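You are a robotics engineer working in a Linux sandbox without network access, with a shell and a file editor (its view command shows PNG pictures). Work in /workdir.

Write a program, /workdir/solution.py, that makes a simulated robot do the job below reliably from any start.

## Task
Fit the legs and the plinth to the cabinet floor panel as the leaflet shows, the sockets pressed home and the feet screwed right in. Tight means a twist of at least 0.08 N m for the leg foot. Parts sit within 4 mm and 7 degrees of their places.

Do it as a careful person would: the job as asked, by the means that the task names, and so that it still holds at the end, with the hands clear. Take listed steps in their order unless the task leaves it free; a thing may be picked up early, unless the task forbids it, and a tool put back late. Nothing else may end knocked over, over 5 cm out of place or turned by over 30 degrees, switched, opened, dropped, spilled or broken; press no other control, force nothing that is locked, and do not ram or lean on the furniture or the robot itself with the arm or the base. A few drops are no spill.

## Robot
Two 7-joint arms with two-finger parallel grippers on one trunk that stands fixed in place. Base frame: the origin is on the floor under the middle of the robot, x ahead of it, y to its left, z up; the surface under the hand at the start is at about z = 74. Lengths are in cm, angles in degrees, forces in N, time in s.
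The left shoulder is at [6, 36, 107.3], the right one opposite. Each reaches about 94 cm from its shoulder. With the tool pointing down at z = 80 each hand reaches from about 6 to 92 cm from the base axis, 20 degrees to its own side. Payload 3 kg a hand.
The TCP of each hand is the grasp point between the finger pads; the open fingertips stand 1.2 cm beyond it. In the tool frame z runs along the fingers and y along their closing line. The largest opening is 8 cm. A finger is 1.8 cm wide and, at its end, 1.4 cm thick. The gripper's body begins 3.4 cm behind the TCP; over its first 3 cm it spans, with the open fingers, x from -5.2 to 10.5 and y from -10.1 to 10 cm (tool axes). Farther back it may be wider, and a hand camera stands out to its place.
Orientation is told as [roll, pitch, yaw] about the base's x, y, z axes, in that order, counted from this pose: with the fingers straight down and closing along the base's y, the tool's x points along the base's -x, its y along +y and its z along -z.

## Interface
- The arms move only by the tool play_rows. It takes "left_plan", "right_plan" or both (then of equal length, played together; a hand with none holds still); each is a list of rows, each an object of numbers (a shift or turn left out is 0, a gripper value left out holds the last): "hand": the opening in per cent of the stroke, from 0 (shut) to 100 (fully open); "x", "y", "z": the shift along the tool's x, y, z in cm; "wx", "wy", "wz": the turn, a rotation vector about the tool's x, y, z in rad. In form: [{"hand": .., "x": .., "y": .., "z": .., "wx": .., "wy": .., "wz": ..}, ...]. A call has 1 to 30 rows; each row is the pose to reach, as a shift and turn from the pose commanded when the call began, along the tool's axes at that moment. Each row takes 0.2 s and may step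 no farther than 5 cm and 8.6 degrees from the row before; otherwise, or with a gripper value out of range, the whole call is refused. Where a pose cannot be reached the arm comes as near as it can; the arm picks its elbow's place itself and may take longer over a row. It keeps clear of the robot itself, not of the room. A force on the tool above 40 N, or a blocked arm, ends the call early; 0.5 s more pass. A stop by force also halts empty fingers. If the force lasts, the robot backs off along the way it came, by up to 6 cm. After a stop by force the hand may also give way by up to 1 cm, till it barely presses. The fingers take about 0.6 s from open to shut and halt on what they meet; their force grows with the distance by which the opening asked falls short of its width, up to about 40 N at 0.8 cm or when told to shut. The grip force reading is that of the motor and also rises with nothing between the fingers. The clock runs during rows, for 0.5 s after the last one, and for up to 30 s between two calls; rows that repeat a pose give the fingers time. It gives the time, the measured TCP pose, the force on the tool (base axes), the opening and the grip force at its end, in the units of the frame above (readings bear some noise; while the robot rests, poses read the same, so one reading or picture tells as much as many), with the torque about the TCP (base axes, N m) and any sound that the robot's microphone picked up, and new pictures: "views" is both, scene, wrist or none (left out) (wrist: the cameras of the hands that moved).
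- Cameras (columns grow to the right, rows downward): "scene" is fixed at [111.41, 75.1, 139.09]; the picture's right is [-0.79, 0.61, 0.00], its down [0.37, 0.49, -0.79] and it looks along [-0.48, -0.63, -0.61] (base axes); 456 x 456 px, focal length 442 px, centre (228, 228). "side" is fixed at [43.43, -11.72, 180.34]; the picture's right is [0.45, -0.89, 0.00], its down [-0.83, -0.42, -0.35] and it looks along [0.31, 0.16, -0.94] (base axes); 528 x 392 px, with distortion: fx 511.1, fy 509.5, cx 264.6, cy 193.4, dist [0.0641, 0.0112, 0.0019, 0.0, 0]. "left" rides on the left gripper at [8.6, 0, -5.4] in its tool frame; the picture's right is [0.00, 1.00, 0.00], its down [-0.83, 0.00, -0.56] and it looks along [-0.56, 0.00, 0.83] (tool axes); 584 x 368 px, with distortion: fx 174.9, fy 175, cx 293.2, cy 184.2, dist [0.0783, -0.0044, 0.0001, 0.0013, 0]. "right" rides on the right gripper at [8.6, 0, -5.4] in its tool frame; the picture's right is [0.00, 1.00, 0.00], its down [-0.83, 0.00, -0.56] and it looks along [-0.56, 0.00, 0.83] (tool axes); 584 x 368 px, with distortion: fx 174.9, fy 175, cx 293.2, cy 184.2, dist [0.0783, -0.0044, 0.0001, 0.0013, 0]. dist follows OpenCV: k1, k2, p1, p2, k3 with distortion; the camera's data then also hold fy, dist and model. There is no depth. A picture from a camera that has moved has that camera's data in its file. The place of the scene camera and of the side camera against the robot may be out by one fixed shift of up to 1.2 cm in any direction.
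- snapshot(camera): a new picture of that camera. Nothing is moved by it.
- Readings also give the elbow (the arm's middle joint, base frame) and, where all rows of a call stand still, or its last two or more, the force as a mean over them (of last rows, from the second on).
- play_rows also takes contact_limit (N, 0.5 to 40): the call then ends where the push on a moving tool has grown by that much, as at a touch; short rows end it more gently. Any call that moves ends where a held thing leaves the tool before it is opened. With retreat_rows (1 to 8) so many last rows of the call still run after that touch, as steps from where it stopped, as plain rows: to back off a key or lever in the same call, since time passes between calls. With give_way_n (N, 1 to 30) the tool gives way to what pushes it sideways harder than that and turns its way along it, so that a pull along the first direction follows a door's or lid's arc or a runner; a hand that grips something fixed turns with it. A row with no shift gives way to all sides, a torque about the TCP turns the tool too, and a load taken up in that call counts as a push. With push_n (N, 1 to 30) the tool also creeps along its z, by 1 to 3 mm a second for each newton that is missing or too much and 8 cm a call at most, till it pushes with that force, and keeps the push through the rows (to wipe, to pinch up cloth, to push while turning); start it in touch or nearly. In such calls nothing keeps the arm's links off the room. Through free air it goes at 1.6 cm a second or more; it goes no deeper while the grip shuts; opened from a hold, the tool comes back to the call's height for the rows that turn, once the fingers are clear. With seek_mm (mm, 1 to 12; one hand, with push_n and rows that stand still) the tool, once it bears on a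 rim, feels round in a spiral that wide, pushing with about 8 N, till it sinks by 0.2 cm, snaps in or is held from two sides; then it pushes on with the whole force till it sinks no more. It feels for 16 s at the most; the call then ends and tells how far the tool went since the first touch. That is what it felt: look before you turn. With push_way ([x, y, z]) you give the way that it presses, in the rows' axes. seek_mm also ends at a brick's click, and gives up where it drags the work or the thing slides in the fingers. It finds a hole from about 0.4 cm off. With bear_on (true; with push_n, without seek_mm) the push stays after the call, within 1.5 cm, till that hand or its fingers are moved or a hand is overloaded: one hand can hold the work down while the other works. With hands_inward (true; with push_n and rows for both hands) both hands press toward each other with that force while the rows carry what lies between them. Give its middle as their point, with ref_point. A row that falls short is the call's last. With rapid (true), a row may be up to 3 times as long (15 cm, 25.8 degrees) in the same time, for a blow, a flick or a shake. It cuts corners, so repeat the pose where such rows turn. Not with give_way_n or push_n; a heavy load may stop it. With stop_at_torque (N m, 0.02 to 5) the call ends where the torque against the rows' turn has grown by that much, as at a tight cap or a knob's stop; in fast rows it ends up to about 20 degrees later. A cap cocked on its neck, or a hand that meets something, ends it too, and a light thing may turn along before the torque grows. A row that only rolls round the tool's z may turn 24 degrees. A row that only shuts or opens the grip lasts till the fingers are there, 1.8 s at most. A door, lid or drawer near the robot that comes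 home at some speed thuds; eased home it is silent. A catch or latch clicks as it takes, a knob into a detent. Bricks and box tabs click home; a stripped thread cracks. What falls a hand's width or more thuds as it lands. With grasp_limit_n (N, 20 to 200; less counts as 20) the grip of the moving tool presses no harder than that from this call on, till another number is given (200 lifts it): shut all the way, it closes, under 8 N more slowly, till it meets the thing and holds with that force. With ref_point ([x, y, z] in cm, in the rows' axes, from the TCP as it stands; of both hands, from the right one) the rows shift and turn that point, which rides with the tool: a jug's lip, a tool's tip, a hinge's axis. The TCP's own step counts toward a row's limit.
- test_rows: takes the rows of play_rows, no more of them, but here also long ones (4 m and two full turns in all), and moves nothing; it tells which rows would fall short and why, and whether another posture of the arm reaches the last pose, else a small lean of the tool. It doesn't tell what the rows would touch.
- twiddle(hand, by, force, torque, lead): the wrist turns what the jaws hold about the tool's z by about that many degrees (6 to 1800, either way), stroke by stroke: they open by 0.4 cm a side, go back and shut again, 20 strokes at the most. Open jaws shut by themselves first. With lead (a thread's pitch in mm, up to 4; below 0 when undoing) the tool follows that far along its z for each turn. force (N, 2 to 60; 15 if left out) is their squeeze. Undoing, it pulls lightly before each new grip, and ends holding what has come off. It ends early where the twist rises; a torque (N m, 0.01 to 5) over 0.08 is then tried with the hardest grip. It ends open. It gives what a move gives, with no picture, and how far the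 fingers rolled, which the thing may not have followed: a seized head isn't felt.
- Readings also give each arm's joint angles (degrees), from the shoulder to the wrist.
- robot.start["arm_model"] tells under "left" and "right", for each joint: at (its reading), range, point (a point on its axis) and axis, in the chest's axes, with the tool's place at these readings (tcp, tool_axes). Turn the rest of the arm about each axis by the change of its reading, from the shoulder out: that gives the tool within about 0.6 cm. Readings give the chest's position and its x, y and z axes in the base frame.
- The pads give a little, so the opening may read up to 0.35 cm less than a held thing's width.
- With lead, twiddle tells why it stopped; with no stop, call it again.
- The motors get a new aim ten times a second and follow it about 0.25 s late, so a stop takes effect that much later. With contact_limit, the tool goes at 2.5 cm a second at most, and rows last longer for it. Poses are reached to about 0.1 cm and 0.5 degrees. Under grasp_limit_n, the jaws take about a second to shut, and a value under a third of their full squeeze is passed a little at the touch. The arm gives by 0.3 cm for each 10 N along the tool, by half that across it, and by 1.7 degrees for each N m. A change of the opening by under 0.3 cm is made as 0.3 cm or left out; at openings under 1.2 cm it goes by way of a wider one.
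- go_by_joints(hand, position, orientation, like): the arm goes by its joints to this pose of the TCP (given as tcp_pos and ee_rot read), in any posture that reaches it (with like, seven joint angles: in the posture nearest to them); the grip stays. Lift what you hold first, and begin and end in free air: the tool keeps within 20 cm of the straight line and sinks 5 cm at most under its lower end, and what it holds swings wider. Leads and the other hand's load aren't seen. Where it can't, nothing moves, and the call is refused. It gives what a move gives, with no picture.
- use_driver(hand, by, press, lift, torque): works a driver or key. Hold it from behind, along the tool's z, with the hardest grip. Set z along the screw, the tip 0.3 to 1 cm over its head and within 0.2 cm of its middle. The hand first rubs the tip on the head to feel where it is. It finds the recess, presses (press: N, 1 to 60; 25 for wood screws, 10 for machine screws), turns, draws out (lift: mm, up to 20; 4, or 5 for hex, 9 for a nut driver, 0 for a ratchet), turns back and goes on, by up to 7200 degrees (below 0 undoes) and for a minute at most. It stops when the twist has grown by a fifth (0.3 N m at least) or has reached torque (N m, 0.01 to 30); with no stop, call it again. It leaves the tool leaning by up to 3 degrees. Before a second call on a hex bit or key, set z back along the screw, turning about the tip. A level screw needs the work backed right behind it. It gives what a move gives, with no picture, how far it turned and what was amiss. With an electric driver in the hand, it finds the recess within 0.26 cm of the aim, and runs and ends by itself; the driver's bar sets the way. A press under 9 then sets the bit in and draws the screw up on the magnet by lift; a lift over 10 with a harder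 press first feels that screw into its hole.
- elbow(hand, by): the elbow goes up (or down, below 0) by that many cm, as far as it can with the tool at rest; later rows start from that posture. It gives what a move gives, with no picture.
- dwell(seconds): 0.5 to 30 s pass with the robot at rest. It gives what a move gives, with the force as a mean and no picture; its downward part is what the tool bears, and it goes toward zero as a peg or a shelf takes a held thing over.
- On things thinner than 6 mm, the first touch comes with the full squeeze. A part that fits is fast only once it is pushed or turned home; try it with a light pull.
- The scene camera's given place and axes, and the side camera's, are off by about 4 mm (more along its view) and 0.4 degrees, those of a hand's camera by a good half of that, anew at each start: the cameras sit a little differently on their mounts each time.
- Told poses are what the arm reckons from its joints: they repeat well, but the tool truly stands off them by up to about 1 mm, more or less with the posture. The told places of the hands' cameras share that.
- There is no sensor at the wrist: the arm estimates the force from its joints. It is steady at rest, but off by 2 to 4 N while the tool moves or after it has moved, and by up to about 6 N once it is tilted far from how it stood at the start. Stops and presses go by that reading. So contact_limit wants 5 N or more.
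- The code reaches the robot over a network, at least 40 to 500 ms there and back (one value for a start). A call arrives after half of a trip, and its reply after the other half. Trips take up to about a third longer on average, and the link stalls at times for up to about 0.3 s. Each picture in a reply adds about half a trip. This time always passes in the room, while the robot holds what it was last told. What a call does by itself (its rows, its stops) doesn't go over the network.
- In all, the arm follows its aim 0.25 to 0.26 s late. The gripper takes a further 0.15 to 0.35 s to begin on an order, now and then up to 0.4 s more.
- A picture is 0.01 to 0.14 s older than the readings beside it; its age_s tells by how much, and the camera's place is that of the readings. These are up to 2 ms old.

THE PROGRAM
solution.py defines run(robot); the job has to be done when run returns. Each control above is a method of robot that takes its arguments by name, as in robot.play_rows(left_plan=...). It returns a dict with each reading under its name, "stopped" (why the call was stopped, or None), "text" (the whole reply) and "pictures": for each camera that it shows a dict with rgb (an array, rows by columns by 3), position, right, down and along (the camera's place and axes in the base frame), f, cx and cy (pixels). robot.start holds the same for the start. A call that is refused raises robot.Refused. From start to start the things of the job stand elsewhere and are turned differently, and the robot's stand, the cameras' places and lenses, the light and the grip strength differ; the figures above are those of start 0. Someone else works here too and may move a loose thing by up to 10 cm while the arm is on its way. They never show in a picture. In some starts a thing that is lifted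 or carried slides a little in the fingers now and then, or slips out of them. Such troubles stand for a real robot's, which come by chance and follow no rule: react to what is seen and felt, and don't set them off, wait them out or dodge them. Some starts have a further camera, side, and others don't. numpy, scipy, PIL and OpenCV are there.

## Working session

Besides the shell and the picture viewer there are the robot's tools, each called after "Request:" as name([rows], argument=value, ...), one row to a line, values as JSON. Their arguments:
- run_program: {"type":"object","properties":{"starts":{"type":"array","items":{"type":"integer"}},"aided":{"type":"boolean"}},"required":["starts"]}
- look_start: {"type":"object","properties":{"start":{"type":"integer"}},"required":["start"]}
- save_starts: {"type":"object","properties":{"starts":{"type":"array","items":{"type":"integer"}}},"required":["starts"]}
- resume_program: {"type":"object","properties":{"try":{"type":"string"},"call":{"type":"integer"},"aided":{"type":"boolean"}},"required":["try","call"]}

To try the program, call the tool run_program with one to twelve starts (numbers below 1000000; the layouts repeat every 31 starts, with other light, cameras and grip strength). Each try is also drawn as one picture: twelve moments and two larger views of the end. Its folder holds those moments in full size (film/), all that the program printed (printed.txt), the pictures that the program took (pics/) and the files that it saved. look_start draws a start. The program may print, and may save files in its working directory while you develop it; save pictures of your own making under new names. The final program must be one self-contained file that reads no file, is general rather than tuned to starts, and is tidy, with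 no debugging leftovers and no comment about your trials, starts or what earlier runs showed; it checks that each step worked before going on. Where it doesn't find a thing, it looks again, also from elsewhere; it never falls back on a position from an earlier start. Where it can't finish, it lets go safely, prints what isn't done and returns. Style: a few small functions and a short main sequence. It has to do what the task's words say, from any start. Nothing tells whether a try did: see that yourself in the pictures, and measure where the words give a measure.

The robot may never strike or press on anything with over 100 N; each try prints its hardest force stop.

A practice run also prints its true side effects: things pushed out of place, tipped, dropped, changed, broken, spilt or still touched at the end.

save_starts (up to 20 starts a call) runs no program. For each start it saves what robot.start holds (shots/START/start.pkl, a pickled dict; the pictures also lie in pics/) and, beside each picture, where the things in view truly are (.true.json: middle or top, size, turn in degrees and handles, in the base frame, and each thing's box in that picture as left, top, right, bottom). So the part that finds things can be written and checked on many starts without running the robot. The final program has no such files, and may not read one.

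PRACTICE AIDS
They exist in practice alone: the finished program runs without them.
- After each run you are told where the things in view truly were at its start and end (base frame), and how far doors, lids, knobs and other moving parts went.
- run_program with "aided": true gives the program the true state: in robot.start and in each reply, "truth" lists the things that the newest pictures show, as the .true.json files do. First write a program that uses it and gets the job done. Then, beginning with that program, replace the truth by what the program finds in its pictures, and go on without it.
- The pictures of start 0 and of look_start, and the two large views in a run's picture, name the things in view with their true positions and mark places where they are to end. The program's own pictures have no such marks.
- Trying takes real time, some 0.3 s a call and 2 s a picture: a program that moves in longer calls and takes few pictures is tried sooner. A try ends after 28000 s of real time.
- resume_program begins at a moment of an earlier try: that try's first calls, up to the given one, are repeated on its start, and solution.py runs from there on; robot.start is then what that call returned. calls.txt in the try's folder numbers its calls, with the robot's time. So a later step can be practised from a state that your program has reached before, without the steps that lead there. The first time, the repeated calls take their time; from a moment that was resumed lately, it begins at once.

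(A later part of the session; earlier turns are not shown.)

```bash
cd /workdir && cat src/c_arm.py src/d_bench.py
```

```text
# ---------------------------------------------------------------- moving

class Upset(Exception):
    """A step did not go as it should."""


class Stuck(Exception):
    """A step cannot be done, and trying again will not help."""


class Arm:
    """One arm, moved to poses of the base frame."""
    STRETCH, HAND_LENGTH, WRIST_OFFSET, STIFFNESS = 71.9, 20.7, 8.8, 24

    def __init__(self, robot, name):
        self.robot, self.name = robot, name
        self.side = 1 if name == 'left' else -1
        self.shoulder = np.add(robot.start['chest position'], robot.start['arm_model'][name]['point'][0])
        self.rest = tool((56, 8 + 61 * self.side, 104))
        self.camera = Camera()
        self.load, self.held = None, None  # the part in the jaws, and its pose in the tool's frame
        self.widths = (0, 0)  # between which the jaws stand while they hold it
        self.sounds = ''
        self.goal, self.mishaps = self.rest, []  # where the hand was last sent, and where steps went wrong
        self.note(robot.start)

    def note(self, reply):
        """Take in the readings of a reply."""
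        self.reply = reply
        self.pose = frame(reply[f'{self.name}_tcp_pos'])
        self.pose[:3, :3] = Rotation.from_euler('xyz', reply[f'{self.name}_ee_rot'], degrees=True).as_matrix()
        self.pose = self.pose @ FINGERS_DOWN
        self.width = reply[f'{self.name}_gripper_width']
        self.force = np.array(reply[f'{self.name}_ft_force'])
        self.wound = abs(reply[f'{self.name}_joint angles'][2]) > 75  # the elbow has drifted far aside
        self.sounds += str(reply.get('heard', ''))

    def bearing(self, at):
        return np.degrees(np.arctan2(*(at - self.shoulder)[1::-1]))

    def slack(self, pose):
        """How much farther the arm could stretch at this pose."""
        wrist = place(pose, -self.HAND_LENGTH * UP) - self.shoulder
        along = wrist @ pose[:3, 2]
        return self.STRETCH - np.hypot(along, np.sqrt(wrist @ wrist - along ** 2) - self.WRIST_OFFSET)

    def leant(self, pose):
        """The pose, with the wrist leant back toward the shoulder if it is out of reach."""
        back = np.radians(2) * unit(np.cross(UP, self.shoulder - pose[:3, 3]))
        for _ in range(15):
            if self.slack(pose) < 0.3:
                pose = nudged(pose, np.r_[0, 0, 0, back], pose[:3, 3])
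        return pose

    def split(self, pose):
        """A pose as place, lean (a rotation vector) and the wrist's roll from its mid-range."""
        swing = unit(np.cross(-UP, pose[:3, 2])) * np.degrees(np.arccos(np.clip(-pose[2, 2], -1, 1)))
        level = Rotation.from_rotvec(-swing, degrees=True).as_matrix() @ (pose @ FINGERS_DOWN)[:3, :3]
        return np.r_[pose[:3, 3], swing[:2], wrap(heading(level) - self.bearing(pose[:3, 3]) + 45 * self.side)]

    def join(self, six):
        pose = tool(six[:3], six[5] + self.bearing(six[:3]) - 45 * self.side)
        return nudged(pose, np.radians([0, 0, 0, six[3], six[4], 0]), six[:3])

    def way(self, start, goals, step=4.5):
        """Poses from the start through the goals, in steps short enough for a row."""
        poses = []
        for a, b in itertools.pairwise(map(self.split, [start, *goals])):
            count, excess = norm((b - a)[:3]) / step, np.inf
            while excess > 1:
                stretch = [self.join(six) for six in np.linspace(a, b, int(count) + 2)]
                excess = max(angle_between(*pair) for pair in itertools.pairwise(stretch)) / 7.5
                count = (int(count) + 1) * excess
            poses += stretch[1:]
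        return poses

    def rows(self, poses, width=None):
        rows = []
        for pose in poses:
            change = inv(self.pose) @ pose
            numbers = np.r_[change[:3, 3], Rotation.from_matrix(change[:3, :3]).as_rotvec()]
            rows.append(dict(zip(('x', 'y', 'z', 'wx', 'wy', 'wz'), numbers.tolist())))
            if width is not None:
                rows[-1]['hand'] = min(100.0, width / 0.08)
        return {f'{self.name}_plan': rows}

    def play(self, poses, width=None, **options):
        """Play one call of rows; false if it ended early."""
        self.note(self.robot.play_rows(**self.rows(poses, width), **options))
        return not self.reply['stopped'] and not any('out of reach' in key for key in self.reply)

    def go(self, *goals, step=4.5, **options):
        poses, self.goal = self.way(self.pose, goals, step), goals[-1]
        return all(self.play(poses[i:i + 20], **options) for i in range(0, len(poses), 20))

    def must_go(self, *goals, **options):
        if not self.go(*goals, **options):
            why = str(self.reply['stopped'] or 'out of reach').split(';')[0]
            raise Upset(f'the {self.name} hand did not get there: {why}')

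    def unwind(self):
        """At the resting place, bring the elbow back over the line from shoulder to hand."""
        self.note(self.robot.go_by_joints(hand=self.name, position=self.rest[:3, 3].tolist(), orientation=[0, 0, 0],
                                          like=[-25, 10, 0, 120, 0, 55, -25]))

    def over(self, pose):
        return self.pose[2, 3] - pose[2, 3]

    def lower(self, goal):
        """Go down slowly till something is touched twice at one height; gives how far short that is."""
        for _ in range(6):
            before = self.pose
            if self.go(goal, step=0.4, contact_limit=8) or self.over(before) > -0.12:
                break
        return self.over(goal)

    def press(self, force, poses=(), **options):
        """Bear straight down with a force, standing still or while going through the poses."""
        self.play(poses or [self.pose] * 10, push_n=force, push_way=(-self.pose[2, :3]).tolist(), **options)

    def ease(self):
        """Take the push off the tool."""
        for _ in range(2):
            if self.force[2] > 4:
                self.go(raised(self.pose, self.force[2] / self.STIFFNESS))

    def holds(self):
        return self.widths[0] < self.width < self.widths[1]

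    def grip(self, width):
        self.play([self.pose] * 2, width)

    def screw(self):
        """Turn a foot in by some strokes; true once it is tight."""
        self.note(self.robot.twiddle(hand=self.name, by=900, force=15, lead=4, torque=0.2))
        return 'torque asked' in str(self.reply['stopped'])

    def look(self):
        return View(self.robot.snapshot(camera=self.name)['pictures'][self.name], self.camera)

    def fingers(self):
        return [('finger', self.pose @ frame(yaw=yaw) @ frame((0, self.width / 2, 0))) for yaw in (0, 180)]


def hand_points(opening):
    """Points on the fingers, the gripper's body and the wrist, in the tool's frame."""
    fingers = [(x, side * (opening / 2 + out * (1.4 + 0.33 * (1.2 - z))), z) for x in (-0.9, 0, 0.9)
               for side in (1, -1) for out in (0, 0.5, 1) for z in (1.2, 0, -1.2, -2.4)]
    xs, ys = np.linspace(-5.2, 10.5, 12), np.linspace(-10.1, 10.1, 15)
    body = [(x, y, z) for x in xs for y in ys for z in (-3.4, -6.5, -10)
            if z == -3.4 or x in xs[[0, -1]] or y in ys[[0, -1]]]
    wrist = [(7 * np.cos(a), 7 * np.sin(a), z) for a in np.arange(0, 6.2, 0.3) for z in (-14, -18, -22, -26)]
    return np.array(fingers + body + wrist)
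# ---------------------------------------------------------------- the bench

ROUNDS = ((72, 32, 105), (68, 24, 108), (76, 40, 104))  # where to look from: ahead, beside the panel, height


class Part:
    """A part: loose, with its pose in the base frame, or on a leg, with its pose on the panel."""

    def __init__(self, kind, pose):
        self.kind, self.pose = kind, pose
        self.leg, self.handled, self.done = None, False, False


class Bench:
    """The two arms and all that is known of the things before them."""
    MAP = Grid(0.3, [TRAY_TOP])

    def __init__(self, robot):
        self.arms = [Arm(robot, 'left'), Arm(robot, 'right')]
        self.panel = None
        self.parts = []
        self.ground = np.full(self.MAP.points.shape[:2], TRAY_TOP, np.float32)

    def where(self, part):
        return part.pose if part.leg is None else self.panel @ part.pose

    def fitted(self, kind, leg):
        return next((part for part in self.parts if (part.kind, part.leg) == (kind, leg)), None)

    def loose(self, kind):
        """The loose parts of a kind; if some lie on the panel, where they are in the way, only those."""
        loose = [part for part in self.parts if (part.kind, part.leg) == (kind, None)]
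        return [part for part in loose if over_panel(self.panel, part.pose[:3, 3])] or loose

    def things(self, *without):
        """Kind and pose of the parts that are not in a hand."""
        without += tuple(arm.load for arm in self.arms)
        return [(part.kind, self.where(part)) for part in self.parts if part not in without]

    def heights(self, margin, *without):
        """A map of the highest thing within a margin of each cell."""
        panel = [] if self.panel is None else [('panel', self.panel)]
        return self.MAP.heights(self.things(*without) + panel, margin, self.ground)

    def clearance(self, heights, pose, points):
        """How far the points, held at the pose, stay above a map of heights."""
        points = place(pose, points)
        return (points[:, 2] - heights[self.MAP.cells(points)]).min()

    def free_spots(self, part):
        """Level places with room for a part: on the panel while it is bare of tubes, and on the trays."""
        crowded = any(other.kind == 'tube' and other.leg is not None for other in self.parts)
        spots = place(self.panel, np.array([(-1, y, 0) for y in (0, 27, 31, -27, -31)]))[int(crowded):]
        spots[:, 2] = self.heights(0, part)[self.MAP.cells(spots)]
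        return spots[self.heights(4.5, part)[self.MAP.cells(spots)] < spots[:, 2] + 0.1]

    def travel(self, arm, goal, width=None):
        """Take a hand and its load up, over all that is in the way, and down to the goal."""
        points, heights = hand_points(8), self.heights(1.5)
        if arm.load:
            points = np.vstack([points, place(arm.held, points_of(arm.load.kind))])
        level = max(pose[2, 3] - self.clearance(heights, pose, points) + 3 for pose in arm.way(arm.pose, [goal], 1.5))
        up, over = (arm.leant(raised(pose, max(level - pose[2, 3], 0))) for pose in (arm.pose, goal))
        if norm((goal - arm.pose)[:2, 3]) > 1 or angle_between(goal, arm.pose) > 3 or level < goal[2, 3]:
            arm.must_go(up, over, width=width)
        if level > goal[2, 3]:
            arm.must_go(goal, step=1.2, width=width)

    def park(self, arm):
        if norm(arm.pose - arm.rest) > 0.5:
            self.travel(arm, arm.rest, width=8)
            arm.unwind()

    def make_way(self, arm):
        """Get an arm ready for work, with the other one out of its way."""
        for other in self.arms:
            if other is not arm or arm.wound:
                self.park(other)

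    def look_from(self, arm, at, yaw):
        """Take a picture from a place, or from as near to it as the arm gets."""
        pose = tool(at, yaw)
        while arm.slack(pose) < 1:
            pose = shifted(pose, unit(arm.shoulder - pose[:3, 3]) * (1, 1, 0))
        self.make_way(arm)
        with contextlib.suppress(Upset):
            self.travel(arm, arm.leant(raised(pose, max(3 - self.clearance(self.heights(1.5), pose, hand_points(8)), 0))))
        return arm.look()

    def look_round(self, x, aside, height):
        """Pictures of the bench left and right of the panel, each from four sides."""
        return [self.look_from(arm, (x + ahead, self.panel[1, 3] + (aside + out) * arm.side, height), yaw * arm.side)
                for arm in self.arms for ahead, out, yaw in ((0, -13, 60), (0, 2, 0), (2, 14, -65), (8, 2, -175))]

    def look_closely(self, at):
        """Pictures of a spot from close by, from four sides."""
        arm = min(self.arms, key=lambda arm: norm(arm.shoulder - at))
        return [self.look_from(arm, at + 9 * UP, yaw * arm.side) for yaw in (90, 0, -90, -175)]

    def find_panel(self):
        """Find the bare panel, and set up both hand cameras on its holes. Gives the pictures."""
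        left = self.arms[0]
        views = []
        for x, y in ((70, 14), (76, 0), (70, 30), (62, 10)):
            views.append(self.look_from(left, (x, y, 106), 0))
            self.panel, score = spot_panel(views)
            if score > 0.75:
                break
        else:
            self.panel = None
            raise Upset('the panel was not found')
        for arm in self.arms:
            for x, y, z, yaw in ((-3, 2, 17, 70), (-3, 4, 20, 0), (-3, 7, 17, -75), (-6, 2, 17, -170)):
                views.append(self.look_from(arm, place(self.panel, np.array([x, y * arm.side, z])), yaw * arm.side))
        self.panel = spot_panel(views)[0]
        views += self.look_round(*ROUNDS[0])
        self.panel, quality = calibrate(views, self.panel)
        if quality < 0.6:
            self.panel = None
            raise Upset("the panel's holes were not made out")
        return views

    def follow_panel(self, views, hiding=()):
        """Refine the panel's pose by its holes and sockets; gives how well they were met."""
        def measure(panel, reach):
            standing = [(part.kind, panel @ part.pose) for part in self.parts if part.leg is not None]
            return [edges(view, 'socket' if self.fitted('socket', leg) else 'holes', at, reach,
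                          [other for other in standing if norm(other[1] - at) > 0.1] + list(hiding), ground=PANEL_TOP)
                    for view in views for leg in range(4) for at in [panel @ seat('socket', leg, 0)]]

        def swung(turn, x, y):
            start = self.panel @ frame((x, y, 0), turn) @ frame((-x, -y, 0))
            return fit(measure, start, (0.5, 0.5, 0.01, 0, 0, 2))
        panel, quality = swung(0, 0, 0)
        if quality < 0.75:  # work on a leg may have swung the panel round it
            other = max((swung(turn, *leg) for turn in (3, -3, 6, -6) for leg in LEGS), key=lambda found: found[1])
            panel, quality = other if other[1] > 0.83 else (panel, quality)
        if quality > 0.5:
            self.panel = panel
        return quality

    def refind_panel(self, arm):
        """Find the panel again after it has moved. Gives the pictures."""
        views = []
        for x, y, yaw in ((-2, 2, 0), (2, 6, -75), (4, 0, -170), (0, -4, 70)):
            views.append(self.look_from(arm, self.panel[:3, 3] + (x, y * arm.side, 28), yaw * arm.side))
            panel, score = spot_panel(views)
            if len(views) > 1 and score > 0.6:
                before, self.panel = self.panel, panel
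                if self.follow_panel(views) > 0.6:
                    return views
                self.panel = before
        raise Upset('the panel was not found again')

    def sight(self, part, views):
        """Refine where a part stands; gives how far that is from where it was thought to be."""
        if part.leg is not None and self.follow_panel(views) < 0.4:
            raise Upset('the panel is not where it was')
        before = self.where(part)
        if part.leg is None:
            pose, quality = best_fit(views, part.kind, before, self.things(part), (1, 1, 0.02, 0.1, 0.1, 8))
        else:
            pose, quality = fit_part(views, part.kind, before, self.things(part), FIXED)
        if quality < 0.45:
            raise Upset(f'a {part.kind} is not where it was')
        part.pose = pose if part.leg is None else inv(self.panel) @ pose
        return norm((pose - before)[:3, 3])

    def tube_top_offset(self, view, leg, hiding):
        """How far the top of a fitted tube stands off the axis of its leg."""
        tube = self.fitted('tube', leg)
        if not tube:
            return np.zeros(3)
        pose, others = self.where(tube), self.things(tube) + hiding
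        leaning, quality = fit(lambda at, reach: [edges(view, 'tube', at, reach, others)],
                               pose, (0.03, 0.03, 0.01, 1.5, 1.5, 0), reaches=(0.4, 0.4, 0.2, 0.2))
        return (place(leaning, 11.6 * UP) - place(pose, 11.6 * UP)) * (1, 1, 0) * (quality > 0.5)

    def sits(self, part, views):
        """How well the pictures show a part where it should be."""
        pose, quality = fit_part(views, part.kind, self.where(part), self.things(part), FIXED)
        return quality * (norm((pose - self.where(part))[:3, 3]) < 0.45)

    def inspect(self, arm, part):
        """See whether a part sits in its place on the panel, if need be from several sides."""
        view = arm.look()
        if self.follow_panel([view]) > 0.45 and self.sits(part, [view]) > 0.5:
            return True
        return self.sits(part, self.refind_panel(arm)) > 0.45

    def still_there(self, part, views):
        """Whether a part is where it was; a fitted one is, unless a picture sees through its place."""
        if part.leg is None:
            return not part.handled and self.sits(part, views) > 0.55
        spot = middle(part.kind, self.where(part)) + UP * (part.kind == 'foot')
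        return self.sits(part, views) > 0.4 or sum(view.bare(spot, self.panel) for view in views) < 2

    def askew(self, clip, views):
        """Whether a fitted clip has swung round on its tube."""
        poses = [self.where(clip) @ frame(yaw=yaw) for yaw in range(0, 360, 15)]
        scores = [fit_part(views, 'clip', pose, self.things(clip), FIXED)[1] for pose in poses]
        return max(scores) > scores[0] + 0.07

    def plinth_offset(self, arm, plinth):
        """How far the fitted plinth stands off the panel's middle, seen from behind with both ends in sight."""
        views = [self.look_from(arm, place(self.panel, np.array([x, 0, 23])), heading(self.panel)) for x in (5, 9)]
        if self.follow_panel(views) < 0.6:
            raise Upset('the panel is not where it was')
        pose, quality = fit_part(views, 'plinth', self.where(plinth), self.things(plinth), (0.1, 1, 0.05, 0.1, 0.1, 1))
        if quality < 0.45:
            raise Upset('the plinth is not where it was')
        return (inv(self.panel) @ pose)[1, 3]

    def missing(self):
        return sum(spec.count for spec in KINDS.values()) - len(self.parts)

    def add(self, found):
        """List new parts. One that stands beside its tray, not in it, stands on the table."""
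        for kind, pose in found:
            if pose[2, 2] > 0.99 and pose[2, 3] < 74.6 and self.ground[self.MAP.cells(pose[None, :3, 3])] == TABLE:
                pose[2, 3] = TABLE
            self.parts.append(Part(kind, pose))

    def search(self, views):
        """List the parts that are missing: many as they were laid out, the last two however they lie."""
        if self.missing() > 2:
            self.add(find_parts(views, self.panel, LAID_OUT, self.things()))
        if self.missing() in (1, 2):
            count = len(self.parts)
            self.add(find_parts(views, self.panel, LAID_OUT + FALLEN, self.things(), 0.3))
            close = [view for part in self.parts[count:] for view in self.look_closely(middle(part.kind, part.pose))]
            del self.parts[count:]
            if close:
                self.add(find_parts(views + close, self.panel, LAID_OUT + FALLEN, self.things()))

    def take_stock(self):
        """Find the panel and all parts, looking again from elsewhere for those that are missing."""
        views = self.find_panel() if self.panel is None else self.refind_panel(self.arms[0]) + self.look_round(*ROUNDS[0])
        self.map_ground(views)
        self.parts = [part for part in self.parts if self.still_there(part, views)]
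        for clip in filter(None, (self.fitted('clip', leg) for leg in (0, 1))):
            clip.done = not self.askew(clip, views)
        self.search(views)
        for place_to_look in ROUNDS[1:]:
            if self.missing():
                self.search(self.look_round(*place_to_look))

    def map_ground(self, views):
        """Map the table, the trays on it, and the slope of whatever stands behind them."""
        cells = self.MAP.points[..., 0, :]
        blue = np.array([view.sample(view.blue / (view.light + 0.4), cells) for view in views])
        seen_past = (blue > -0.1) & [view.bare(cells, self.panel) for view in views]
        trays = np.uint8(ndimage.binary_opening((blue < -0.2).any(0) & ~seen_past.any(0), np.ones((3, 3))))
        for outline in cv2.findContours(trays, cv2.RETR_EXTERNAL, cv2.CHAIN_APPROX_SIMPLE)[0]:
            cv2.fillConvexPoly(trays, cv2.convexHull(outline), int(cv2.contourArea(outline) > 200))
        behind = (carve(views, self.panel, self.MAP)[..., 0] > 0) & (cells[..., 0] > 80)
        slope = 1.8 * self.MAP.size * ndimage.binary_opening(behind, np.ones((15, 45))).cumsum(0)
        self.ground = np.float32(np.where(trays + slope > 0, TRAY_TOP + slope, TABLE))
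```

```bash
cd /workdir && cat src/e_plan.py src/f_steps.py
```

```text
# ---------------------------------------------------------------- planning

HOVER = 6  # height over a grip from which the hand takes a look
ROOM = 1.1  # how much wider than a part the jaws open
Move = namedtuple('Move', 'cost arm part grasp leg')


def grasps(kind):
    """The ways to hold a part for fitting: tool poses in its frame, each with what speaks against it."""
    spec = KINDS[kind]
    yaws = {'clip': (90, -90), 'plinth': (90, -90), 'socket': range(0, 360, 30)}.get(kind, range(0, 360, 15))
    spots = {'clip': [(0.86, 0)], 'plinth': [(0, 0), (0, 2), (0, 4)]}.get(kind, [(0, 0)])
    backs = {'socket': (0, 0.4, 0.8), 'foot': (0, 0.4, 0.8), 'clip': (0, 0.3)}.get(kind, [0])
    for tilt in sorted({sign * tilt for tilt in spec.tilts for sign in (1, -1)}):
        height = spec.tips + 1.2 * np.cos(np.radians(tilt)) + 0.9 * abs(np.sin(np.radians(tilt)))
        for yaw, (x, y), back in itertools.product(yaws, spots, backs):
            on_corners = kind == 'socket' and yaw % 60 > 0
            yield tool((x, y, height), yaw, tilt) @ frame(-back * UP), y / 3 + on_corners + 4 * back


def pinches(part):
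    """The ways to merely pick a part up as it lies: tool poses in its frame, their cost and their width."""
    points = points_of(part.kind)
    centre = place(part.pose, points.mean(0))
    for yaw, tilt, back in itertools.product(range(0, 360, 10), range(-50, 51, 10), (0, 0.5, 1)):
        grasp = inv(part.pose) @ tool(centre, yaw, tilt) @ frame(-back * UP)
        _, across, along = place(inv(grasp), points).T
        line, width = abs(grasp[:3, 1]), 2 * abs(across).max()
        askew = line[2] + line[:2].min() * (part.kind in ('socket', 'clip'))
        if along.min() > -3.2 and width < 7.4:
            yield grasp, 15 * askew + 4 * back, np.ceil(2 * width) / 2


def rater(bench, arm, width, rise, without):
    """A function that tells how awkward a pose of the hand is: inf if out of reach or obstructed."""
    points, near, far = hand_points(width + ROOM), bench.heights(0.3, *without), bench.heights(1.2, *without)

    def rate(pose):
        if pose[2, 2] > -np.cos(np.radians(55)) or bench.clearance(near, pose, points) < 0.05:
            return np.inf
        slack, roll = min(arm.slack(pose), arm.slack(raised(pose, rise))), arm.split(pose)[5]
        if slack < 0.1 or abs(roll) > 161:
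            return np.inf
        strain = max(1.5 - slack, 0) + max(abs(roll) - 145, 0) / 10 + 5 * (lean(pose) > 33 and abs(roll) > 90)
        failed = sum(norm((pose - bad)[:2, 3]) < 5 and angle_between(pose, bad) < 25 for bad in arm.mishaps)
        return ((lean(pose) / 20) ** 2 + ((roll - 45 * arm.side) / 150) ** 2 + strain + 3 * failed
                + (bench.clearance(far, pose, points) < 0))
    return rate


def seat_rater(bench, arm, kind, leg):
    """A function that gives, for a grasp, the cost and the turn of the best way onto a leg."""
    spec = KINDS[kind]
    below = [part for part in bench.parts if part.leg == leg and kind != 'plinth']
    rate = rater(bench, arm, spec.grip[1], spec.entry - spec.release + spec.hover, below)
    seats = {turn: bench.panel @ seat(kind, leg, spec.release) @ frame(yaw=turn) for turn in range(0, 360, spec.period)}
    known = {}

    def cost(pose):
        key = pose.round(2).tobytes()
        return known[key] if key in known else known.setdefault(key, rate(pose))
    return lambda grasp: min((cost(at @ grasp), turn) for turn, at in seats.items())


def direct_move(bench, kind, leg, sources):
    """The easiest way for one arm to bring one of the sources to a leg."""
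    moves, options = [Move(np.inf, None, None, None, leg)], list(grasps(kind))
    for arm in bench.arms:
        at_seat = seat_rater(bench, arm, kind, leg)
        for part in sources:
            below = [other for other in bench.parts if other.leg == part.leg and other.leg is not None]
            rate, pose = rater(bench, arm, KINDS[kind].grip[1], HOVER, [part, *below]), bench.where(part)
            costs = ((grasp, cost + rate(pose @ grasp)) for grasp, cost in options)
            moves += [Move(cost + at_seat(grasp)[0], arm, part, grasp, leg) for grasp, cost in costs if cost < np.inf]
    return min(moves, key=lambda move: move.cost)


def next_move(bench, kind, leg, later):
    """The next move toward filling a leg: straight there, or first onto a later leg for the other arm."""
    loose, waiting = bench.loose(kind), [part for part in bench.parts if part.kind == kind and part.leg in later]
    relay = kind in ('tube', 'foot')
    best = direct_move(bench, kind, leg, loose + waiting * relay)
    for stop in later if relay and best.cost > 5 else ():
        if not bench.fitted(kind, stop):
            stand_in = Part(kind, seat(kind, stop, KINDS[kind].release))
            stand_in.leg = stop
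            first = direct_move(bench, kind, stop, loose)
            cost = first.cost + direct_move(bench, kind, leg, [stand_in]).cost + 2
            best = min(best, first._replace(cost=cost), key=lambda move: move.cost)
    return best


def landing(part, grasp, spots, rate):
    """The cost and the pose of the best way to set a pinched part down, as upright as may be."""
    options = [(np.inf, None)]
    for tilt in range(-50, 51, 10):
        lying = tool((0, 0, 0), 0, tilt) @ inv(grasp)
        lying = shifted(lying, [*-middle(part.kind, lying)[:2], -corners_of(part.kind, lying)[:, 2].min()])
        over = np.degrees(np.arccos(np.clip(lying[2, 2], -1, 1)))
        if part.kind != 'tube' or abs(wrap(over, 90)) < 3:
            poses = [frame(spot, yaw) @ lying for spot in spots for yaw in range(0, 360, 45)]
            options += [(rate(pose @ grasp) + (over / 15) ** 2 + 2 * pose[0, 2] + abs(pose[1, 3] - spots[0, 1]) / 8, pose)
                        for pose in poses]
    return min(options, key=lambda option: option[0])


def turning_move(bench, kind):
    """The best way to pinch a part that lies badly and to set it down better."""
    moves = []
    for arm, part in itertools.product(bench.arms, bench.loose(kind)):
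        rate = functools.cache(functools.partial(rater, bench, arm, rise=HOVER, without=[part]))
        options = [(cost + rate(width)(part.pose @ grasp), grasp, width) for grasp, cost, width in pinches(part)]
        spots = bench.free_spots(part)[:2]
        for cost, grasp, width in sorted(options, key=lambda option: option[0])[:40]:
            if cost < np.inf:
                more, pose = landing(part, grasp, spots, rate(width))
                moves.append((cost + more, arm, part, grasp, (0.5, width), pose))
    cost, *move = min(moves, key=lambda move: move[0], default=[np.inf])
    if cost == np.inf:
        raise Upset(f'no {kind} was found that a hand can bring to its place')
    return move


def upright_grasp(bench, part, options):
    """The arm and the grasp, out of the options, that suit a part on a leg best."""
    rated = []
    for arm in bench.arms:
        rate = rater(bench, arm, KINDS[part.kind].grip[1], 4, [other for other in bench.parts if other.leg == part.leg])
        for grasp in options:
            pose = bench.where(part) @ grasp
            rated.append((rate(pose) + abs(arm.split(pose)[5]) / 60, arm, grasp))
    cost, arm, grasp = min(rated, key=lambda option: option[0])
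    if cost == np.inf:
        raise Upset(f'no hand gets at a fitted {part.kind}')
    return arm, grasp


def pull_needed(bench):
    """How far the panel has to come toward the robot for upright hands to reach all of the work."""
    spots = [seat('foot', leg, 21) for leg in range(4)] + [seat('plinth', 0, 18)]

    def slack(pull):
        poses = [shifted(bench.panel, (-pull, 0, 0)) @ spot @ FINGERS_DOWN for spot in spots]
        return min(max(arm.slack(pose) for arm in bench.arms) for pose in poses)
    pull = next((pull for pull in np.arange(0, 15, 0.25) if slack(pull) > (1.5 if pull < 4.5 else 0.8)), 0)
    return pull if pull > 1.25 else 0
# ---------------------------------------------------------------- taking and carrying

def approach(bench, arm, part, grasp, grip=None):
    """Bring the open hand over a part, looking at it on the way down, and go down to the grasp."""
    long = part.kind == 'plinth'  # only a picture from higher up shows both its ends
    height, views = max(20 if long else HOVER, SAFE_LEVEL + 2 - (bench.where(part) @ grasp)[2, 3]), []
    arm.widths = grip or KINDS[part.kind].grip
    bench.make_way(arm)
    bench.travel(arm, arm.leant(raised(bench.where(part) @ grasp, height)), width=arm.widths[1] + ROOM)
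    for _ in range(4):
        views = (views if long else []) + [arm.look()]
        if bench.sight(part, views) < 0.5 and height < HOVER + 2:
            break
        height = HOVER
        arm.must_go(raised(bench.where(part) @ grasp, HOVER), step=1.2)
    goal = bench.where(part) @ grasp
    arm.must_go(shifted(goal, 4 * unit(UP - goal[2, 1] * goal[:3, 1])), step=1.2)  # square to the closing line
    if arm.lower(goal) > 0.6:
        raise Upset(f'the hand met something on its way down to a {part.kind}')


def pick(bench, arm, part, grasp, grip=None):
    part.handled = True
    approach(bench, arm, part, grasp, grip)
    arm.grip(0)
    if not arm.holds():
        raise Upset(f'the jaws did not close on a {part.kind} as they should')
    part.pose, part.leg, part.done = bench.where(part), None, False
    miss = place(inv(arm.pose), (part.pose @ grasp)[:3, 3]) * (1, 0, 1)
    arm.load, arm.held = part, shifted(inv(grasp), miss)
    arm.must_go(raised(arm.pose, 3.2), step=0.8)


def check_plinth(arm, view):
    """See that the plinth has not slid down or tipped in the jaws; the camera looks along its top."""
    sags = 14.5 - place(inv(arm.pose @ arm.held), plinth_top(view))[:, 2]
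    arm.held = arm.held @ frame(-np.clip(sags.mean(), -0.5, 3) * UP)
    if sags.max() > 0.9:
        raise Upset('the plinth has slid in the jaws')


def check_load(bench, arm, view):
    """Measure how the part sits in the jaws, where it may have slid down or aside."""
    kind, before = arm.load.kind, arm.pose @ arm.held
    others = bench.things() + arm.fingers()

    def best(shape, starts, freedom, pivot, reaches=(0.4, 0.3, 0.2, 0.2)):
        def measure(at, reach):
            return [edges(view, shape, at, reach, others + [(kind, at)] * (shape != kind), rows=330)]
        return max((fit(measure, start, freedom, pivot, reaches, fewest=12) for start in starts),
                   key=lambda found: found[1] - 0.05 * norm((before - found[0])[:3, 3]))
    jaws = frame(arm.pose[:3, 3], heading(arm.pose @ frame(yaw=90)) - 90)
    play, slides = (0.06, 0.03, 0.3, 0.1, 0.7, 0.2), np.arange(0, 2.5, 0.3)
    pose, quality = best(kind, [raised(before, -slid) for slid in slides[::2]], play, jaws)
    if quality < 0.7:
        starts = [shifted(before, aside * jaws[:3, 0] - slid * UP) for aside in np.arange(-1, 1.1, 0.25) for slid in slides]
        other = best(kind, starts, (0.12, *play[1:]), jaws, (0.2, 0.15, 0.1, 0.1))
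        pose, quality = other if other[1] > quality + 0.2 * (kind != 'clip') else (pose, quality)
    if kind == 'tube':
        pose = raised(pose, (before - pose)[2, 3])
        starts = [raised(pose, -slid) @ frame(yaw=turn) for slid in slides[::2] for turn in range(0, 60, 12)]
        end = best('spigot', starts, (0.1, 0.1, 0.3, 0, 0, 8), None)[0]
        pose = raised(pose, (end - pose)[2, 3]) @ frame(yaw=heading(end) - heading(pose))
    if quality > 0.5:
        arm.held = inv(arm.pose) @ pose
    return quality


def line_up(bench, arm, leg):
    """Carry the load over its leg and sight both. Gives the hand's pose with the load at height 0."""
    kind = arm.load.kind
    low = KINDS[kind].entry + KINDS[kind].hover
    height = max(low, SAFE_LEVEL + 1 - PANEL_TOP) if kind in ('tube', 'plinth') else low

    def origin():
        turn = seat_rater(bench, arm, kind, leg)(inv(arm.held))[1]
        return bench.panel @ seat(kind, leg, 0) @ frame(yaw=turn) @ inv(arm.held)
    for _ in range(5):
        before, hover = bench.panel, raised(origin(), height)
        if kind == 'tube':  # so that the spigot does not show against the dark socket
            hover = shifted(hover, hover[:3, 0] * (-4, -4, 0))
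        bench.travel(arm, arm.leant(hover))
        view, hiding = arm.look(), [(kind, arm.pose @ arm.held)]
        if not arm.holds():
            raise Upset(f'a {kind} has slipped out of the jaws')
        if kind == 'plinth':
            check_plinth(arm, view)
        elif height == low:
            check_load(bench, arm, view)
        if bench.follow_panel([view], hiding) < 0.5:
            bench.refind_panel(arm)
        elif height == low and norm(bench.panel - before) < 1:
            return shifted(origin(), bench.tube_top_offset(view, leg, hiding) * (kind in ('clip', 'foot')))
        height = low
    raise Upset(f'a {kind} could not be lined up with its place')


def let_go(arm):
    """Open the jaws and draw the hand straight up."""
    arm.ease()
    arm.grip(min(arm.width + 1.4, 8))
    arm.load = None
    arm.go(arm.leant(raised(arm.pose, 5)), step=1.2)


def put_back(bench, arm):
    """Set the load down where it was taken; the plinth goes beside its stand, on the emptied tray."""
    spot = arm.load.pose @ frame((-6 * (arm.load.kind == 'plinth'), 0, 0)) @ inv(arm.held)
    bench.travel(arm, arm.leant(raised(spot, 6)))
    arm.lower(raised(spot, TABLE - TRAY_TOP))
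    let_go(arm)


def turn_over(bench, kind):
    """Take a part that no hand can fit as it lies, and set it down more upright on a free spot."""
    arm, part, grasp, grip, pose = turning_move(bench, kind)
    pick(bench, arm, part, grasp, grip)
    part.pose = pose
    put_back(bench, arm)


# ---------------------------------------------------------------- fitting

def sink(arm, origin, height):
    """Go straight down till the load is at a height or bears; gives the height reached."""
    arm.lower(raised(arm.pose, height - arm.over(origin)))
    return arm.over(origin)


def feel_way(arm, origin):
    """Feel round for the opening with the load on its rim; gives the height reached."""
    arm.press(8, seek_mm=6)
    return arm.over(origin)


def seat_socket(arm, origin):
    """Press till the pegs snap in. Once they are in the holes, the socket must not be lifted."""
    if sink(arm, origin, 0.7) > 1.8:
        return False
    arm.sounds = ''
    for _ in range(4):
        arm.press(30, give_way_n=3)
        entered = arm.over(origin) < 0.6
        if entered and 'snap' not in arm.sounds:
            arm.go(raised(arm.pose, -0.3), raised(arm.pose, -0.3))
        arm.ease()
        if 'snap' in arm.sounds:
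            return True
        if entered:
            arm.grip(arm.width + 1)
            arm.go(raised(arm.pose, 0.2))
            arm.grip(0)
        else:
            feel_way(arm, origin)
    if arm.over(origin) < 0.8:
        let_go(arm)
        raise Stuck('a socket does not snap home')
    return False


def seat_tube(arm, origin):
    """Lower the tube; while it bears on the socket, turn it to and fro till the spigot drops in."""
    def turned(angle):
        return nudged(arm.pose, np.radians([0, 0, 0, 0, 0, angle]), (arm.pose @ arm.held)[:3, 3])
    for sweep in (9, -18, 40, -40, -22):
        if sink(arm, origin, 0.2) < 1.4:
            break
        angles = np.linspace(0, sweep, int(abs(sweep) / 1.5) + 1)
        arm.press(6, [turned(angle) for angle in angles], stop_at_torque=0.15)
        if arm.reply['stopped']:
            arm.go(turned(-2 * np.sign(sweep)))
    arm.press(12)
    return arm.over(origin) < 1.2


def seat_clip(arm, origin):
    """Take the ring down the tube as far as the hand can follow; it slides the rest by itself.

    Once the ring is over the tube it must not be lifted, or it may take the tube along.
    """
    if sink(arm, origin, 10.5) > 11.4:
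        feel_way(arm, origin)
        arm.ease()
    if arm.over(origin) > 11.6:
        return False
    if sink(arm, origin, KINDS['clip'].release) > 9:
        arm.press(10, [arm.pose] * 5, give_way_n=3)
    return True


def seat_foot(arm, origin):
    """Stand the stud in the mouth of the thread."""
    return sink(arm, origin, 11.1) < 11.7 or feel_way(arm, origin) < 11.7


def seat_plinth(arm, origin):
    """Slide the channels down over the clips' tabs till the plinth stands on the panel.

    What is met above the channels' mouths is not felt round on, for that would turn the clips.
    """
    if 0.7 < sink(arm, origin, -0.7) < 2.7:
        feel_way(arm, origin)
        sink(arm, origin, -0.7)
    return arm.over(origin) < 0.7


SEATERS = {'socket': seat_socket, 'tube': seat_tube, 'clip': seat_clip, 'foot': seat_foot, 'plinth': seat_plinth}


def put_on(bench, arm, leg):
    """Fit the load to a leg, let go and see that it sits there."""
    part, spec = arm.load, KINDS[arm.load.kind]
    for _ in range(3):
        origin = line_up(bench, arm, leg)
        arm.must_go(arm.leant(raised(origin, spec.entry + 3)), step=1.2)
        arm.lower(raised(origin, spec.entry + 0.6))
        if SEATERS[part.kind](arm, origin):
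            part.leg, part.pose = leg, seat(part.kind, leg, spec.release if part.kind == 'foot' else spec.home)
            let_go(arm)
            if not bench.inspect(arm, part):
                raise Upset(f'a {part.kind} does not sit in its place')
            part.done = part.kind not in FINISHERS
            return
        arm.ease()
        arm.must_go(arm.leant(raised(origin, spec.entry + 3)), step=0.8)
    raise Upset(f'a {part.kind} did not go into its place')


def pull_panel(bench):
    """Slide the panel nearer by one of its rear legs, if the hands do not reach all of the work."""
    pull, handles = pull_needed(bench), [part for part in bench.parts if part.leg in (2, 3)]
    if pull and handles:
        handle = max(handles, key=lambda part: part.pose[2, 3])
        arm, grasp = upright_grasp(bench, handle, [grasp for grasp, _ in grasps(handle.kind) if lean(grasp) < 1])
        approach(bench, arm, handle, grasp)
        arm.grip(0)
        arm.go(shifted(arm.pose, (-pull, 0, 0)), step=0.4)
        bench.panel = shifted(bench.panel, (-pull, 0, 0))
        let_go(arm)
        bench.refind_panel(arm)


def fit_parts(bench, kind, legs):
    for index, leg in enumerate(legs):
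        while not bench.fitted(kind, leg):
            pull_panel(bench)
            move = next_move(bench, kind, leg, legs[index + 1:])
            if move.cost == np.inf:
                turn_over(bench, kind)
                raise Upset(f'a {kind} lay badly and had to be turned over')
            pick(bench, move.arm, move.part, move.grasp)
            put_on(bench, move.arm, move.leg)


def screw_in(bench, foot):
    """Turn a foot in till it is tight, and see that it has gone right down."""
    pull_panel(bench)
    arm, grasp = upright_grasp(bench, foot, [tool(2.9 * UP, yaw) for yaw in range(0, 360, 15)])
    approach(bench, arm, foot, grasp)
    tight = any(arm.screw() for _ in range(6))
    let_go(arm)
    if not tight:
        raise Upset('a foot does not come tight')
    before, foot.pose = foot.pose, seat('foot', foot.leg, KINDS['foot'].home)
    foot.done = bench.inspect(arm, foot)
    if not foot.done:
        foot.pose = before
        raise Upset('a foot is tight but not right down')


def centre_plinth(bench, plinth):
    """Shift the plinth along, its clips swinging with it, till its ends are flush with the panel's sides."""
    arm, grasp = upright_grasp(bench, plinth, [grasp for grasp, _ in grasps('plinth')])
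    for _ in range(5):
        offset = bench.plinth_offset(arm, plinth)
        plinth.done = abs(offset) < 0.16
        if plinth.done:
            return
        approach(bench, arm, plinth, grasp)
        arm.grip(0)
        arm.go(shifted(arm.pose, -offset * bench.panel[:3, 1]), step=0.1)
        let_go(arm)
    raise Stuck('the plinth does not come to the middle')


FINISHERS = {'foot': screw_in, 'plinth': centre_plinth}


# ---------------------------------------------------------------- the job

LEAFLET = {'socket': (2, 3, 0, 1), 'tube': (0, 1, 2, 3), 'clip': (1, 0), 'foot': (0, 1, 2, 3), 'plinth': (0,)}


def assemble(bench):
    """Go through the leaflet, from wherever the work stands."""
    bench.take_stock()
    for kind, legs in LEAFLET.items():
        fit_parts(bench, kind, legs)
        for part in (bench.fitted(kind, leg) for leg in legs):
            if kind in FINISHERS and not part.done:
                FINISHERS[kind](bench, part)


def clear_hands(bench):
    """Set down what a hand still holds, and park both hands."""
    for arm in sorted(bench.arms, key=lambda arm: -norm(arm.pose - arm.rest)):
        with contextlib.suppress(Upset, arm.robot.Refused):
            if arm.load and arm.holds():
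                arm.ease()
                put_back(bench, arm)
        with contextlib.suppress(Upset, arm.robot.Refused):
            if arm.load or arm.pose[2, 3] < SAFE_LEVEL + 2:
                let_go(arm)
            bench.park(arm)


def run(robot):
    bench = Bench(robot)
    for _ in range(12):
        try:
            assemble(bench)
            break
        except Stuck as trouble:
            print(f'Stopping: {trouble}.')
            break
        except (Upset, robot.Refused) as trouble:
            print(f'Trouble: {trouble}.')
            for arm in bench.arms:
                arm.mishaps.append(arm.goal)
        finally:
            clear_hands(bench)
    undone = [f'{count} x {kind}' for kind, spec in KINDS.items()
              if (count := spec.count - sum(part.done for part in bench.parts if part.kind == kind))]
    print('Not done: ' + ', '.join(undone) if undone else 'The legs and the plinth are fitted.')
```

```bash
cd /workdir && cat ed.py devlog.py h11.py lg.sh lt.sh mk.sh; cat h32.py; ls runs | tail -30
```

```text
import re
def sub(p,a,b):
    s=open(p).read(); assert s.count(a)==1,(p,s.count(a),a); open(p,'w').write(s.replace(a,b))
def fn(p,name,new):
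    """replace a whole function or method"""
    s=open(p).read(); m=re.search(rf'^( *)def {name}\(.*?(?=\n+^\1(?:def |@|class |[A-Za-z#])|\n+^(?:def |class |[A-Z#])|\n*\Z)',s,re.S|re.M); assert m,name
    if not new: s=s[:m.start()]+s[m.end():].lstrip('\n')
    else: s=s[:m.start()]+new.strip('\n')+s[m.end():]
    open(p,'w').write(s)
g,v,c,b,e,f=[f'/workdir/src/{n}.py' for n in('a_geometry','b_vision','c_arm','d_bench','e_plan','f_steps')]; d='/workdir/devlog.py'


# ---- development only: keep every picture with the truth, log the steps
import pickle as _pickle, sys as _sys, traceback as _tb
np.set_printoptions(precision=2,suppress=True,linewidth=200)
_LOG=[]; _F=open('log.txt','w'); _T=open('truth.txt','w'); _S={'truth':[],'t':0,'n':0}
_KIND={'leg socket':'socket','leg tube':'tube','plinth clip':'clip','leg foot':'foot','plinth':'plinth','cabinet floor panel':'panel'}
_MID={'socket':(0,0,.75),'tube':(0,0,5.8),'clip':(.86,0,.7),'foot':(0,0,1.75),'plinth':(-.45,0,7.25),'panel':(0,0,-.9)}
def _log(*a): print(f"{_S['t']:.0f}s #{_S['n']}",*a,file=_F,flush=True)
def _truth(r):
    t=r.get('truth'); t=(t['things'] if isinstance(t,dict) else t)
    if t:
        _S['truth']=t; print(_S['n'],_S['t'],[(_KIND.get(x['name']),x['centre'],x['yaw'],x['tilt']) for x in t],file=_T,flush=True)
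def _err(kind,pose):
    c=place(pose,np.array(_MID[kind],float)); T=[t for t in _S['truth'] if _KIND.get(t['name'])==kind]
    if not T: return ''
    t=min(T,key=lambda t:norm(t['centre']-c)); per={'socket':180,'tube':60,'foot':1e-9}.get(kind,360)
    return f"err{c-t['centre']} yaw{wrap(heading(pose)-t['yaw']-90,per):.1f} lean{lean(pose):.1f}/{t['tilt']}"
class _Spy:
    def __init__(s,r): s._r=r; s.start=r.start; s.Refused=r.Refused
    def __getattr__(s,name):
        def call(**k):
            r=getattr(s._r,name)(**k); _S['n']+=1; _S['t']=r.get('time_s',_S['t']); _truth(r)
            extra={a:b for a,b in r.items() if 'joints allow' not in a and 'stops so' not in a and not a.startswith(('left_','right_','chest','time_s','text','pictures','stopped','truth','taken','every row'))}
            if r['stopped'] or extra or 'push_n' in k or _sys._getframe(2).f_code.co_name=='grip':
                h=k.get('hand') or ('left' if 'left_plan' in k else 'right')
                _log('   ',_sys._getframe(2).f_code.co_name.replace('<genexpr>','go'),{a:b for a,b in k.items() if a not in('left_plan','right_plan','push_way','hand')},r.get(h+'_tcp_pos'),'F',r.get(h+'_ft_force'),'w',r.get(h+'_gripper_width'),(r['stopped'] or '').replace('the force on the tool changed by as much as was asked','dF').replace('stopped in ','').replace('the force on the tool','F')[:42],str(extra)[:420] if extra else '')
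            return r
        return call
def _look(self):
    r=self.robot.snapshot(camera=self.name); p=dict(r['pictures'][self.name]); v=View(p,self.camera)
    p['rgb']=cv2.imencode('.png',p['rgb'])[1]
    tag=_sys._getframe(1).f_code.co_name.strip('<>'); _LOG.append(0); b=_S.get('bench')
    _pickle.dump(dict(tag=tag,hand=self.name,pic=p,pose=self.pose,width=self.width,truth=r.get('truth'),mount=self.camera.mount,white=self.camera.white,time=_S['t'],
        load=self.load and self.load.kind,held=self.held,panel=b.panel,parts=[(q.kind,q.pose,q.leg,q is self.load) for q in b.parts]),open(f'v{len(_LOG):03d}_{tag}.pkl','wb'))
    return v
Arm.look=_look
def _wrap(owner,name,after):
    f=getattr(owner,name) if owner else globals()[name]
    def g(*a,**k):
        try: r=f(*a,**k)
        except Upset as e:
            if not hasattr(e,'told'): e.told=1; _log('UPSET',e,' <- '.join(f.name for f in _tb.extract_tb(e.__traceback__)[::-1] if f.name!='g'))
            raise
        m=after(r,*a)
        if m: _log(name,m)
        return r
    setattr(owner,name,g) if owner else globals().__setitem__(name,g)
def _near(arm): return ' '.join(f"{_KIND.get(t['name'])}{np.array(t['centre'])}y{t['yaw']:.0f}t{t['tilt']}" for t in _S['truth'] if _KIND.get(t['name']) and norm((t['centre']-arm.pose[:3,3])[:2])<3.5)
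_wrap(Bench,'__init__',lambda r,b,*a:_S.update(bench=b))
_wrap(Bench,'find_panel',lambda r,b,*a:_err('panel',b.panel))
_wrap(Bench,'refind_panel',lambda r,b,*a:_err('panel',b.panel))
_wrap(Bench,'follow_panel',lambda r,b,*a:f'v{len(_LOG)} q{r:.2f} '+_err('panel',b.panel))
_wrap(Bench,'search',lambda r,b,*a:f'v{len(_LOG)} missing {b.missing()} '+' '.join(f'{p.kind}{middle(p.kind,p.pose).round(1)}'+(f'L{np.degrees(np.arccos(p.pose[2,2])):.0f}' if p.pose[2,2]<.996 else '') for p in b.parts if p.leg is None))
_wrap(Bench,'sight',lambda r,b,part,*a:f'v{len(_LOG)} moved {r:.2f} '+_err(part.kind,b.where(part)))
_wrap(Bench,'sits',lambda r,b,part,*a:(part.leg is not None or r<.7) and f'v{len(_LOG)} {part.kind} {part.leg} q{r:.2f} '+_err(part.kind,b.where(part)))
_wrap(Bench,'inspect',lambda r,b,arm,part:f'{r} {part.kind} {part.leg} '+_near(arm))
_wrap(None,'next_move',lambda r,b,*a:'none' if r.cost==np.inf else f'{r.part.kind} {b.where(r.part)[:3,3]} -> leg {r.leg} {r.arm.name} tilt {lean(r.grasp):.0f} cost {r.cost:.1f}')
_wrap(None,'turning_move',lambda r,b,*a:f'{r[0].name} pick lean {lean(r[1].pose@r[2]):.0f} grip {r[3]} to {r[4][:3,3]} over {lean(r[4]):.0f} lean {lean(r[4]@r[2]):.0f}')
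_wrap(None,'pull_needed',lambda r,*a:r and f'{r}')
_wrap(None,'check_load',lambda r,b,arm,*a:f'v{len(_LOG)} {arm.load.kind} q{r:.2f} w{arm.width} '+_err(arm.load.kind,arm.pose@arm.held))
_wrap(None,'check_plinth',lambda r,arm,*a:f'v{len(_LOG)} w{arm.width} '+_err('plinth',arm.pose@arm.held))
def _toff():
    T=_S['truth']; P=[t for t in T if _KIND.get(t['name'])=='panel']; L=[t for t in T if t['name']=='plinth']; S=[t['centre'] for t in T if _KIND.get(t['name']) in('socket','tube','foot') and P and t['centre'][0]>P[0]['centre'][0]]
    if not(P and L): return ''
    w=frame(yaw=P[0]['yaw']+90)[:3,1]
    return f"true {w@(np.array(L[0]['centre'])-P[0]['centre']):.2f} by legs({len(S)}) {w@(np.array(L[0]['centre'])-np.mean(S,0)):.2f} clips {[t['yaw']-P[0]['yaw'] for t in T if _KIND.get(t['name'])=='clip']}"
_wrap(Bench,'plinth_offset',lambda r,*a:f'v{len(_LOG)} {r:.2f} '+_toff())
_wrap(Bench,'askew',lambda r,*a:f'{r}')
_wrap(None,'sink',lambda r,arm,o,*a:f'h{r:.2f} off{(arm.pose-o)[:2,3]}')
_wrap(None,'feel_way',lambda r,*a:f'h{r:.2f}')
_wrap(Bench,'travel',lambda r,b,arm,g,*a:(_S.get('joints') or g is arm.rest) and f"{arm.name} {g[:3,3]} {arm.reply[arm.name+'_joint angles']}")
_wrap(None,'assemble',lambda r,*a:'done')
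_wrap(None,'put_back',lambda r,b,arm:_near(arm))
_run=run
def run(robot):
    try: _run(_Spy(robot))
    except Exception as e: _log('CRASH',repr(e),' <- '.join(f'{f.name}:{f.lineno}' for f in _tb.extract_tb(e.__traceback__)[::-1] if f.name!='g')); print('CRASH',repr(e)[:200])
    _F.close()
"""rebuild the bench at a logged view"""
from L import *
class Fake:
    def __init__(s,st): s.start=st
def bench_at(run,n,layout,survey=range(1,18)):
    B=Bench(Fake(pickle.load(open(f'shots/{layout}/start.pkl','rb')))); d=load(run,[n])[0]
    ds=load(run,survey); B.panel=ds[-1]['panel']; B.map_ground([x['view'] for x in ds]); B.panel=d['panel']
    for k,p,leg,l in d['parts']:
        q=Part(k,p); q.leg=leg; B.parts.append(q)
    return B,d
if __name__=='__main__':
  ims=[]
  for run,n,lay in (('024_start12',80,12),('024_start10',93,10)):
    B,d=bench_at(run,n,lay); H=B.heights(.3)
    ims.append(cv2.resize(np.clip((H-73)*25,0,255).astype('u1'),None,fx=2,fy=2,interpolation=0))
    print(run,B.panel[:3,3],[(p.leg) for p in B.parts if p.kind=='foot'])
    for leg in range(4):
        if B.fitted('foot',leg): continue
        for arm in B.arms:
            at=seat_rater(B,arm,'foot',leg); G=[(g,at(g)[0]) for g,c in grasps('foot')]
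            print(' leg',leg,arm.name,'seat ok',sum(c<np.inf for g,c in G),end=' ')
            for p in B.parts:
                if p.kind=='foot' and p.leg is None:
                    r=rater(B,arm,'foot',HOVER,p); print('pick ok',sum(r(p.pose@g)<np.inf for g,c in G),'both',sum(r(p.pose@g)+c<np.inf for g,c in G),end=' ')
            print()
  sheet(ims,2,'o.png',1)
#!/bin/bash
# short log: lg.sh run [regex]
grep -E "${2:-drop|UPSET|search|next_move|turning|put_back|check_load|CRASH|inspect}" runs/$1/log.txt | python3 -c "
import sys,re
for l in sys.stdin:
    l=l.rstrip()
    if ' search ' in l: l=re.sub(r' (tube|foot|clip|plinth)\[[^]]*\](L\d+)?','',l) if '$3'=='' else l
    l=re.sub(r' +',' ',l).replace('[ ','[').replace(' ]',']'); l=re.sub(r' <-.*','',l)
    print(l[:170])"
#!/bin/bash
# lt.sh run from to : log between two call numbers
awk -v a=$2 -v b=$3 '{n=substr($2,2)+0} n>=a&&n<=b' runs/$1/log.txt | grep -vE "${4:-travel|sits|refind_panel|follow_panel.*q(0\.[89]|1)| go \{.contact}" | sed -E "s/ +/ /g; s/\[ /[/g; s/the commanded pos.*//; s/\(left hand\)|\(right hand\)//; s/'push_n': /p/; s/'stop_at_torque': //; s/^[0-9]+s //; s/ <-.*//" | cut -c1-${5:-135}
#!/bin/bash
# mk.sh [extra files]: solution.py = src/* + extras
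cd /workdir; python3 - "$@" <<'PY'
import sys,glob
open('solution.py','w').write('\n\n'.join(open(f).read() for f in sorted(glob.glob('src/*.py')))+''.join(open(f).read() for f in sys.argv[1:]))
PY
python3 -m py_compile solution.py && wc -l solution.py
"""sight errors: single view / with a crosswise survey view / survey only"""
from L import *
import collections
R=collections.defaultdict(list)
for r in sorted(glob.glob('runs/02[789]*')):
    run=r[5:]; fs=sorted(glob.glob(r+'/v*_*.pkl')); tags=[f.split('/')[-1][5:-4] for f in fs]
    last=[i+1 for i in range(len(fs)-1) if tags[i]=='approach' and tags[i+1]=='line_up']
    ds=load(run,list(range(1,18))+last); S=ds[:17]; sur=pickle.load(open(fs[17],'rb'))['parts']
    for d in ds[17:]:
        P=[(k,p) for k,p,leg,l in d['parts'] if leg is None]
        if not P: continue
        k,p=min(P,key=lambda q:norm((middle(*q)-d['pose'][:3,3])[:2]))
        s=min((q[1] for q in sur if q[0]==k),key=lambda q:norm(q-p))
        if norm((middle(k,p)-d['pose'][:3,3])[:2])>2.5 or norm((s-p)[:3,3])>.8 or p[2,2]<.99: continue
        try: T,t=true_near(d,k,p[:3,3])
        except ValueError: continue
        oth=[q for q in known(d) if norm(q[1]-p)>.01]; c=middle(k,p); v=d['view']; way=unit((c-v.eye)[:2])
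        cand=[x['view'] for x in S if x['hand']==d['hand'] and np.isfinite(x['view'].sample(x['view'].light,c)) and norm(x['view'].eye-c)<40]
        if not cand: continue
        cross=min(cand,key=lambda w:abs(unit((c-w.eye)[:2])@way)+norm(w.eye-c)/30)
        F=(1,1,.02,.1,.1,8); E=[fit_part(V,k,s,oth,F)[0] for V in ([v],[v,cross],[v]+cand)]+[s]
        R[k,round(lean(d['pose'])/12)].append([norm((place(e,np.array(MID[k],float))-t['centre'])[:2]) for e in E])
for k in sorted(R): a=np.array(R[k]); print(k,len(a),'rms',np.sqrt((a**2).mean(0)),'max',a.max(0))
024_start12
024_start13
024_start16
024_start19
024_start3
025_start0
026_start1
026_start11
026_start15
026_start4
026_start6
026_start8
027_start311
027_start314
027_start316
027_start321
027_start322
027_start325
028_start328
028_start330
028_start331
028_start332
028_start333
028_start334
029_start335
029_start336
029_start337
029_start338
029_start339
029_start340
```

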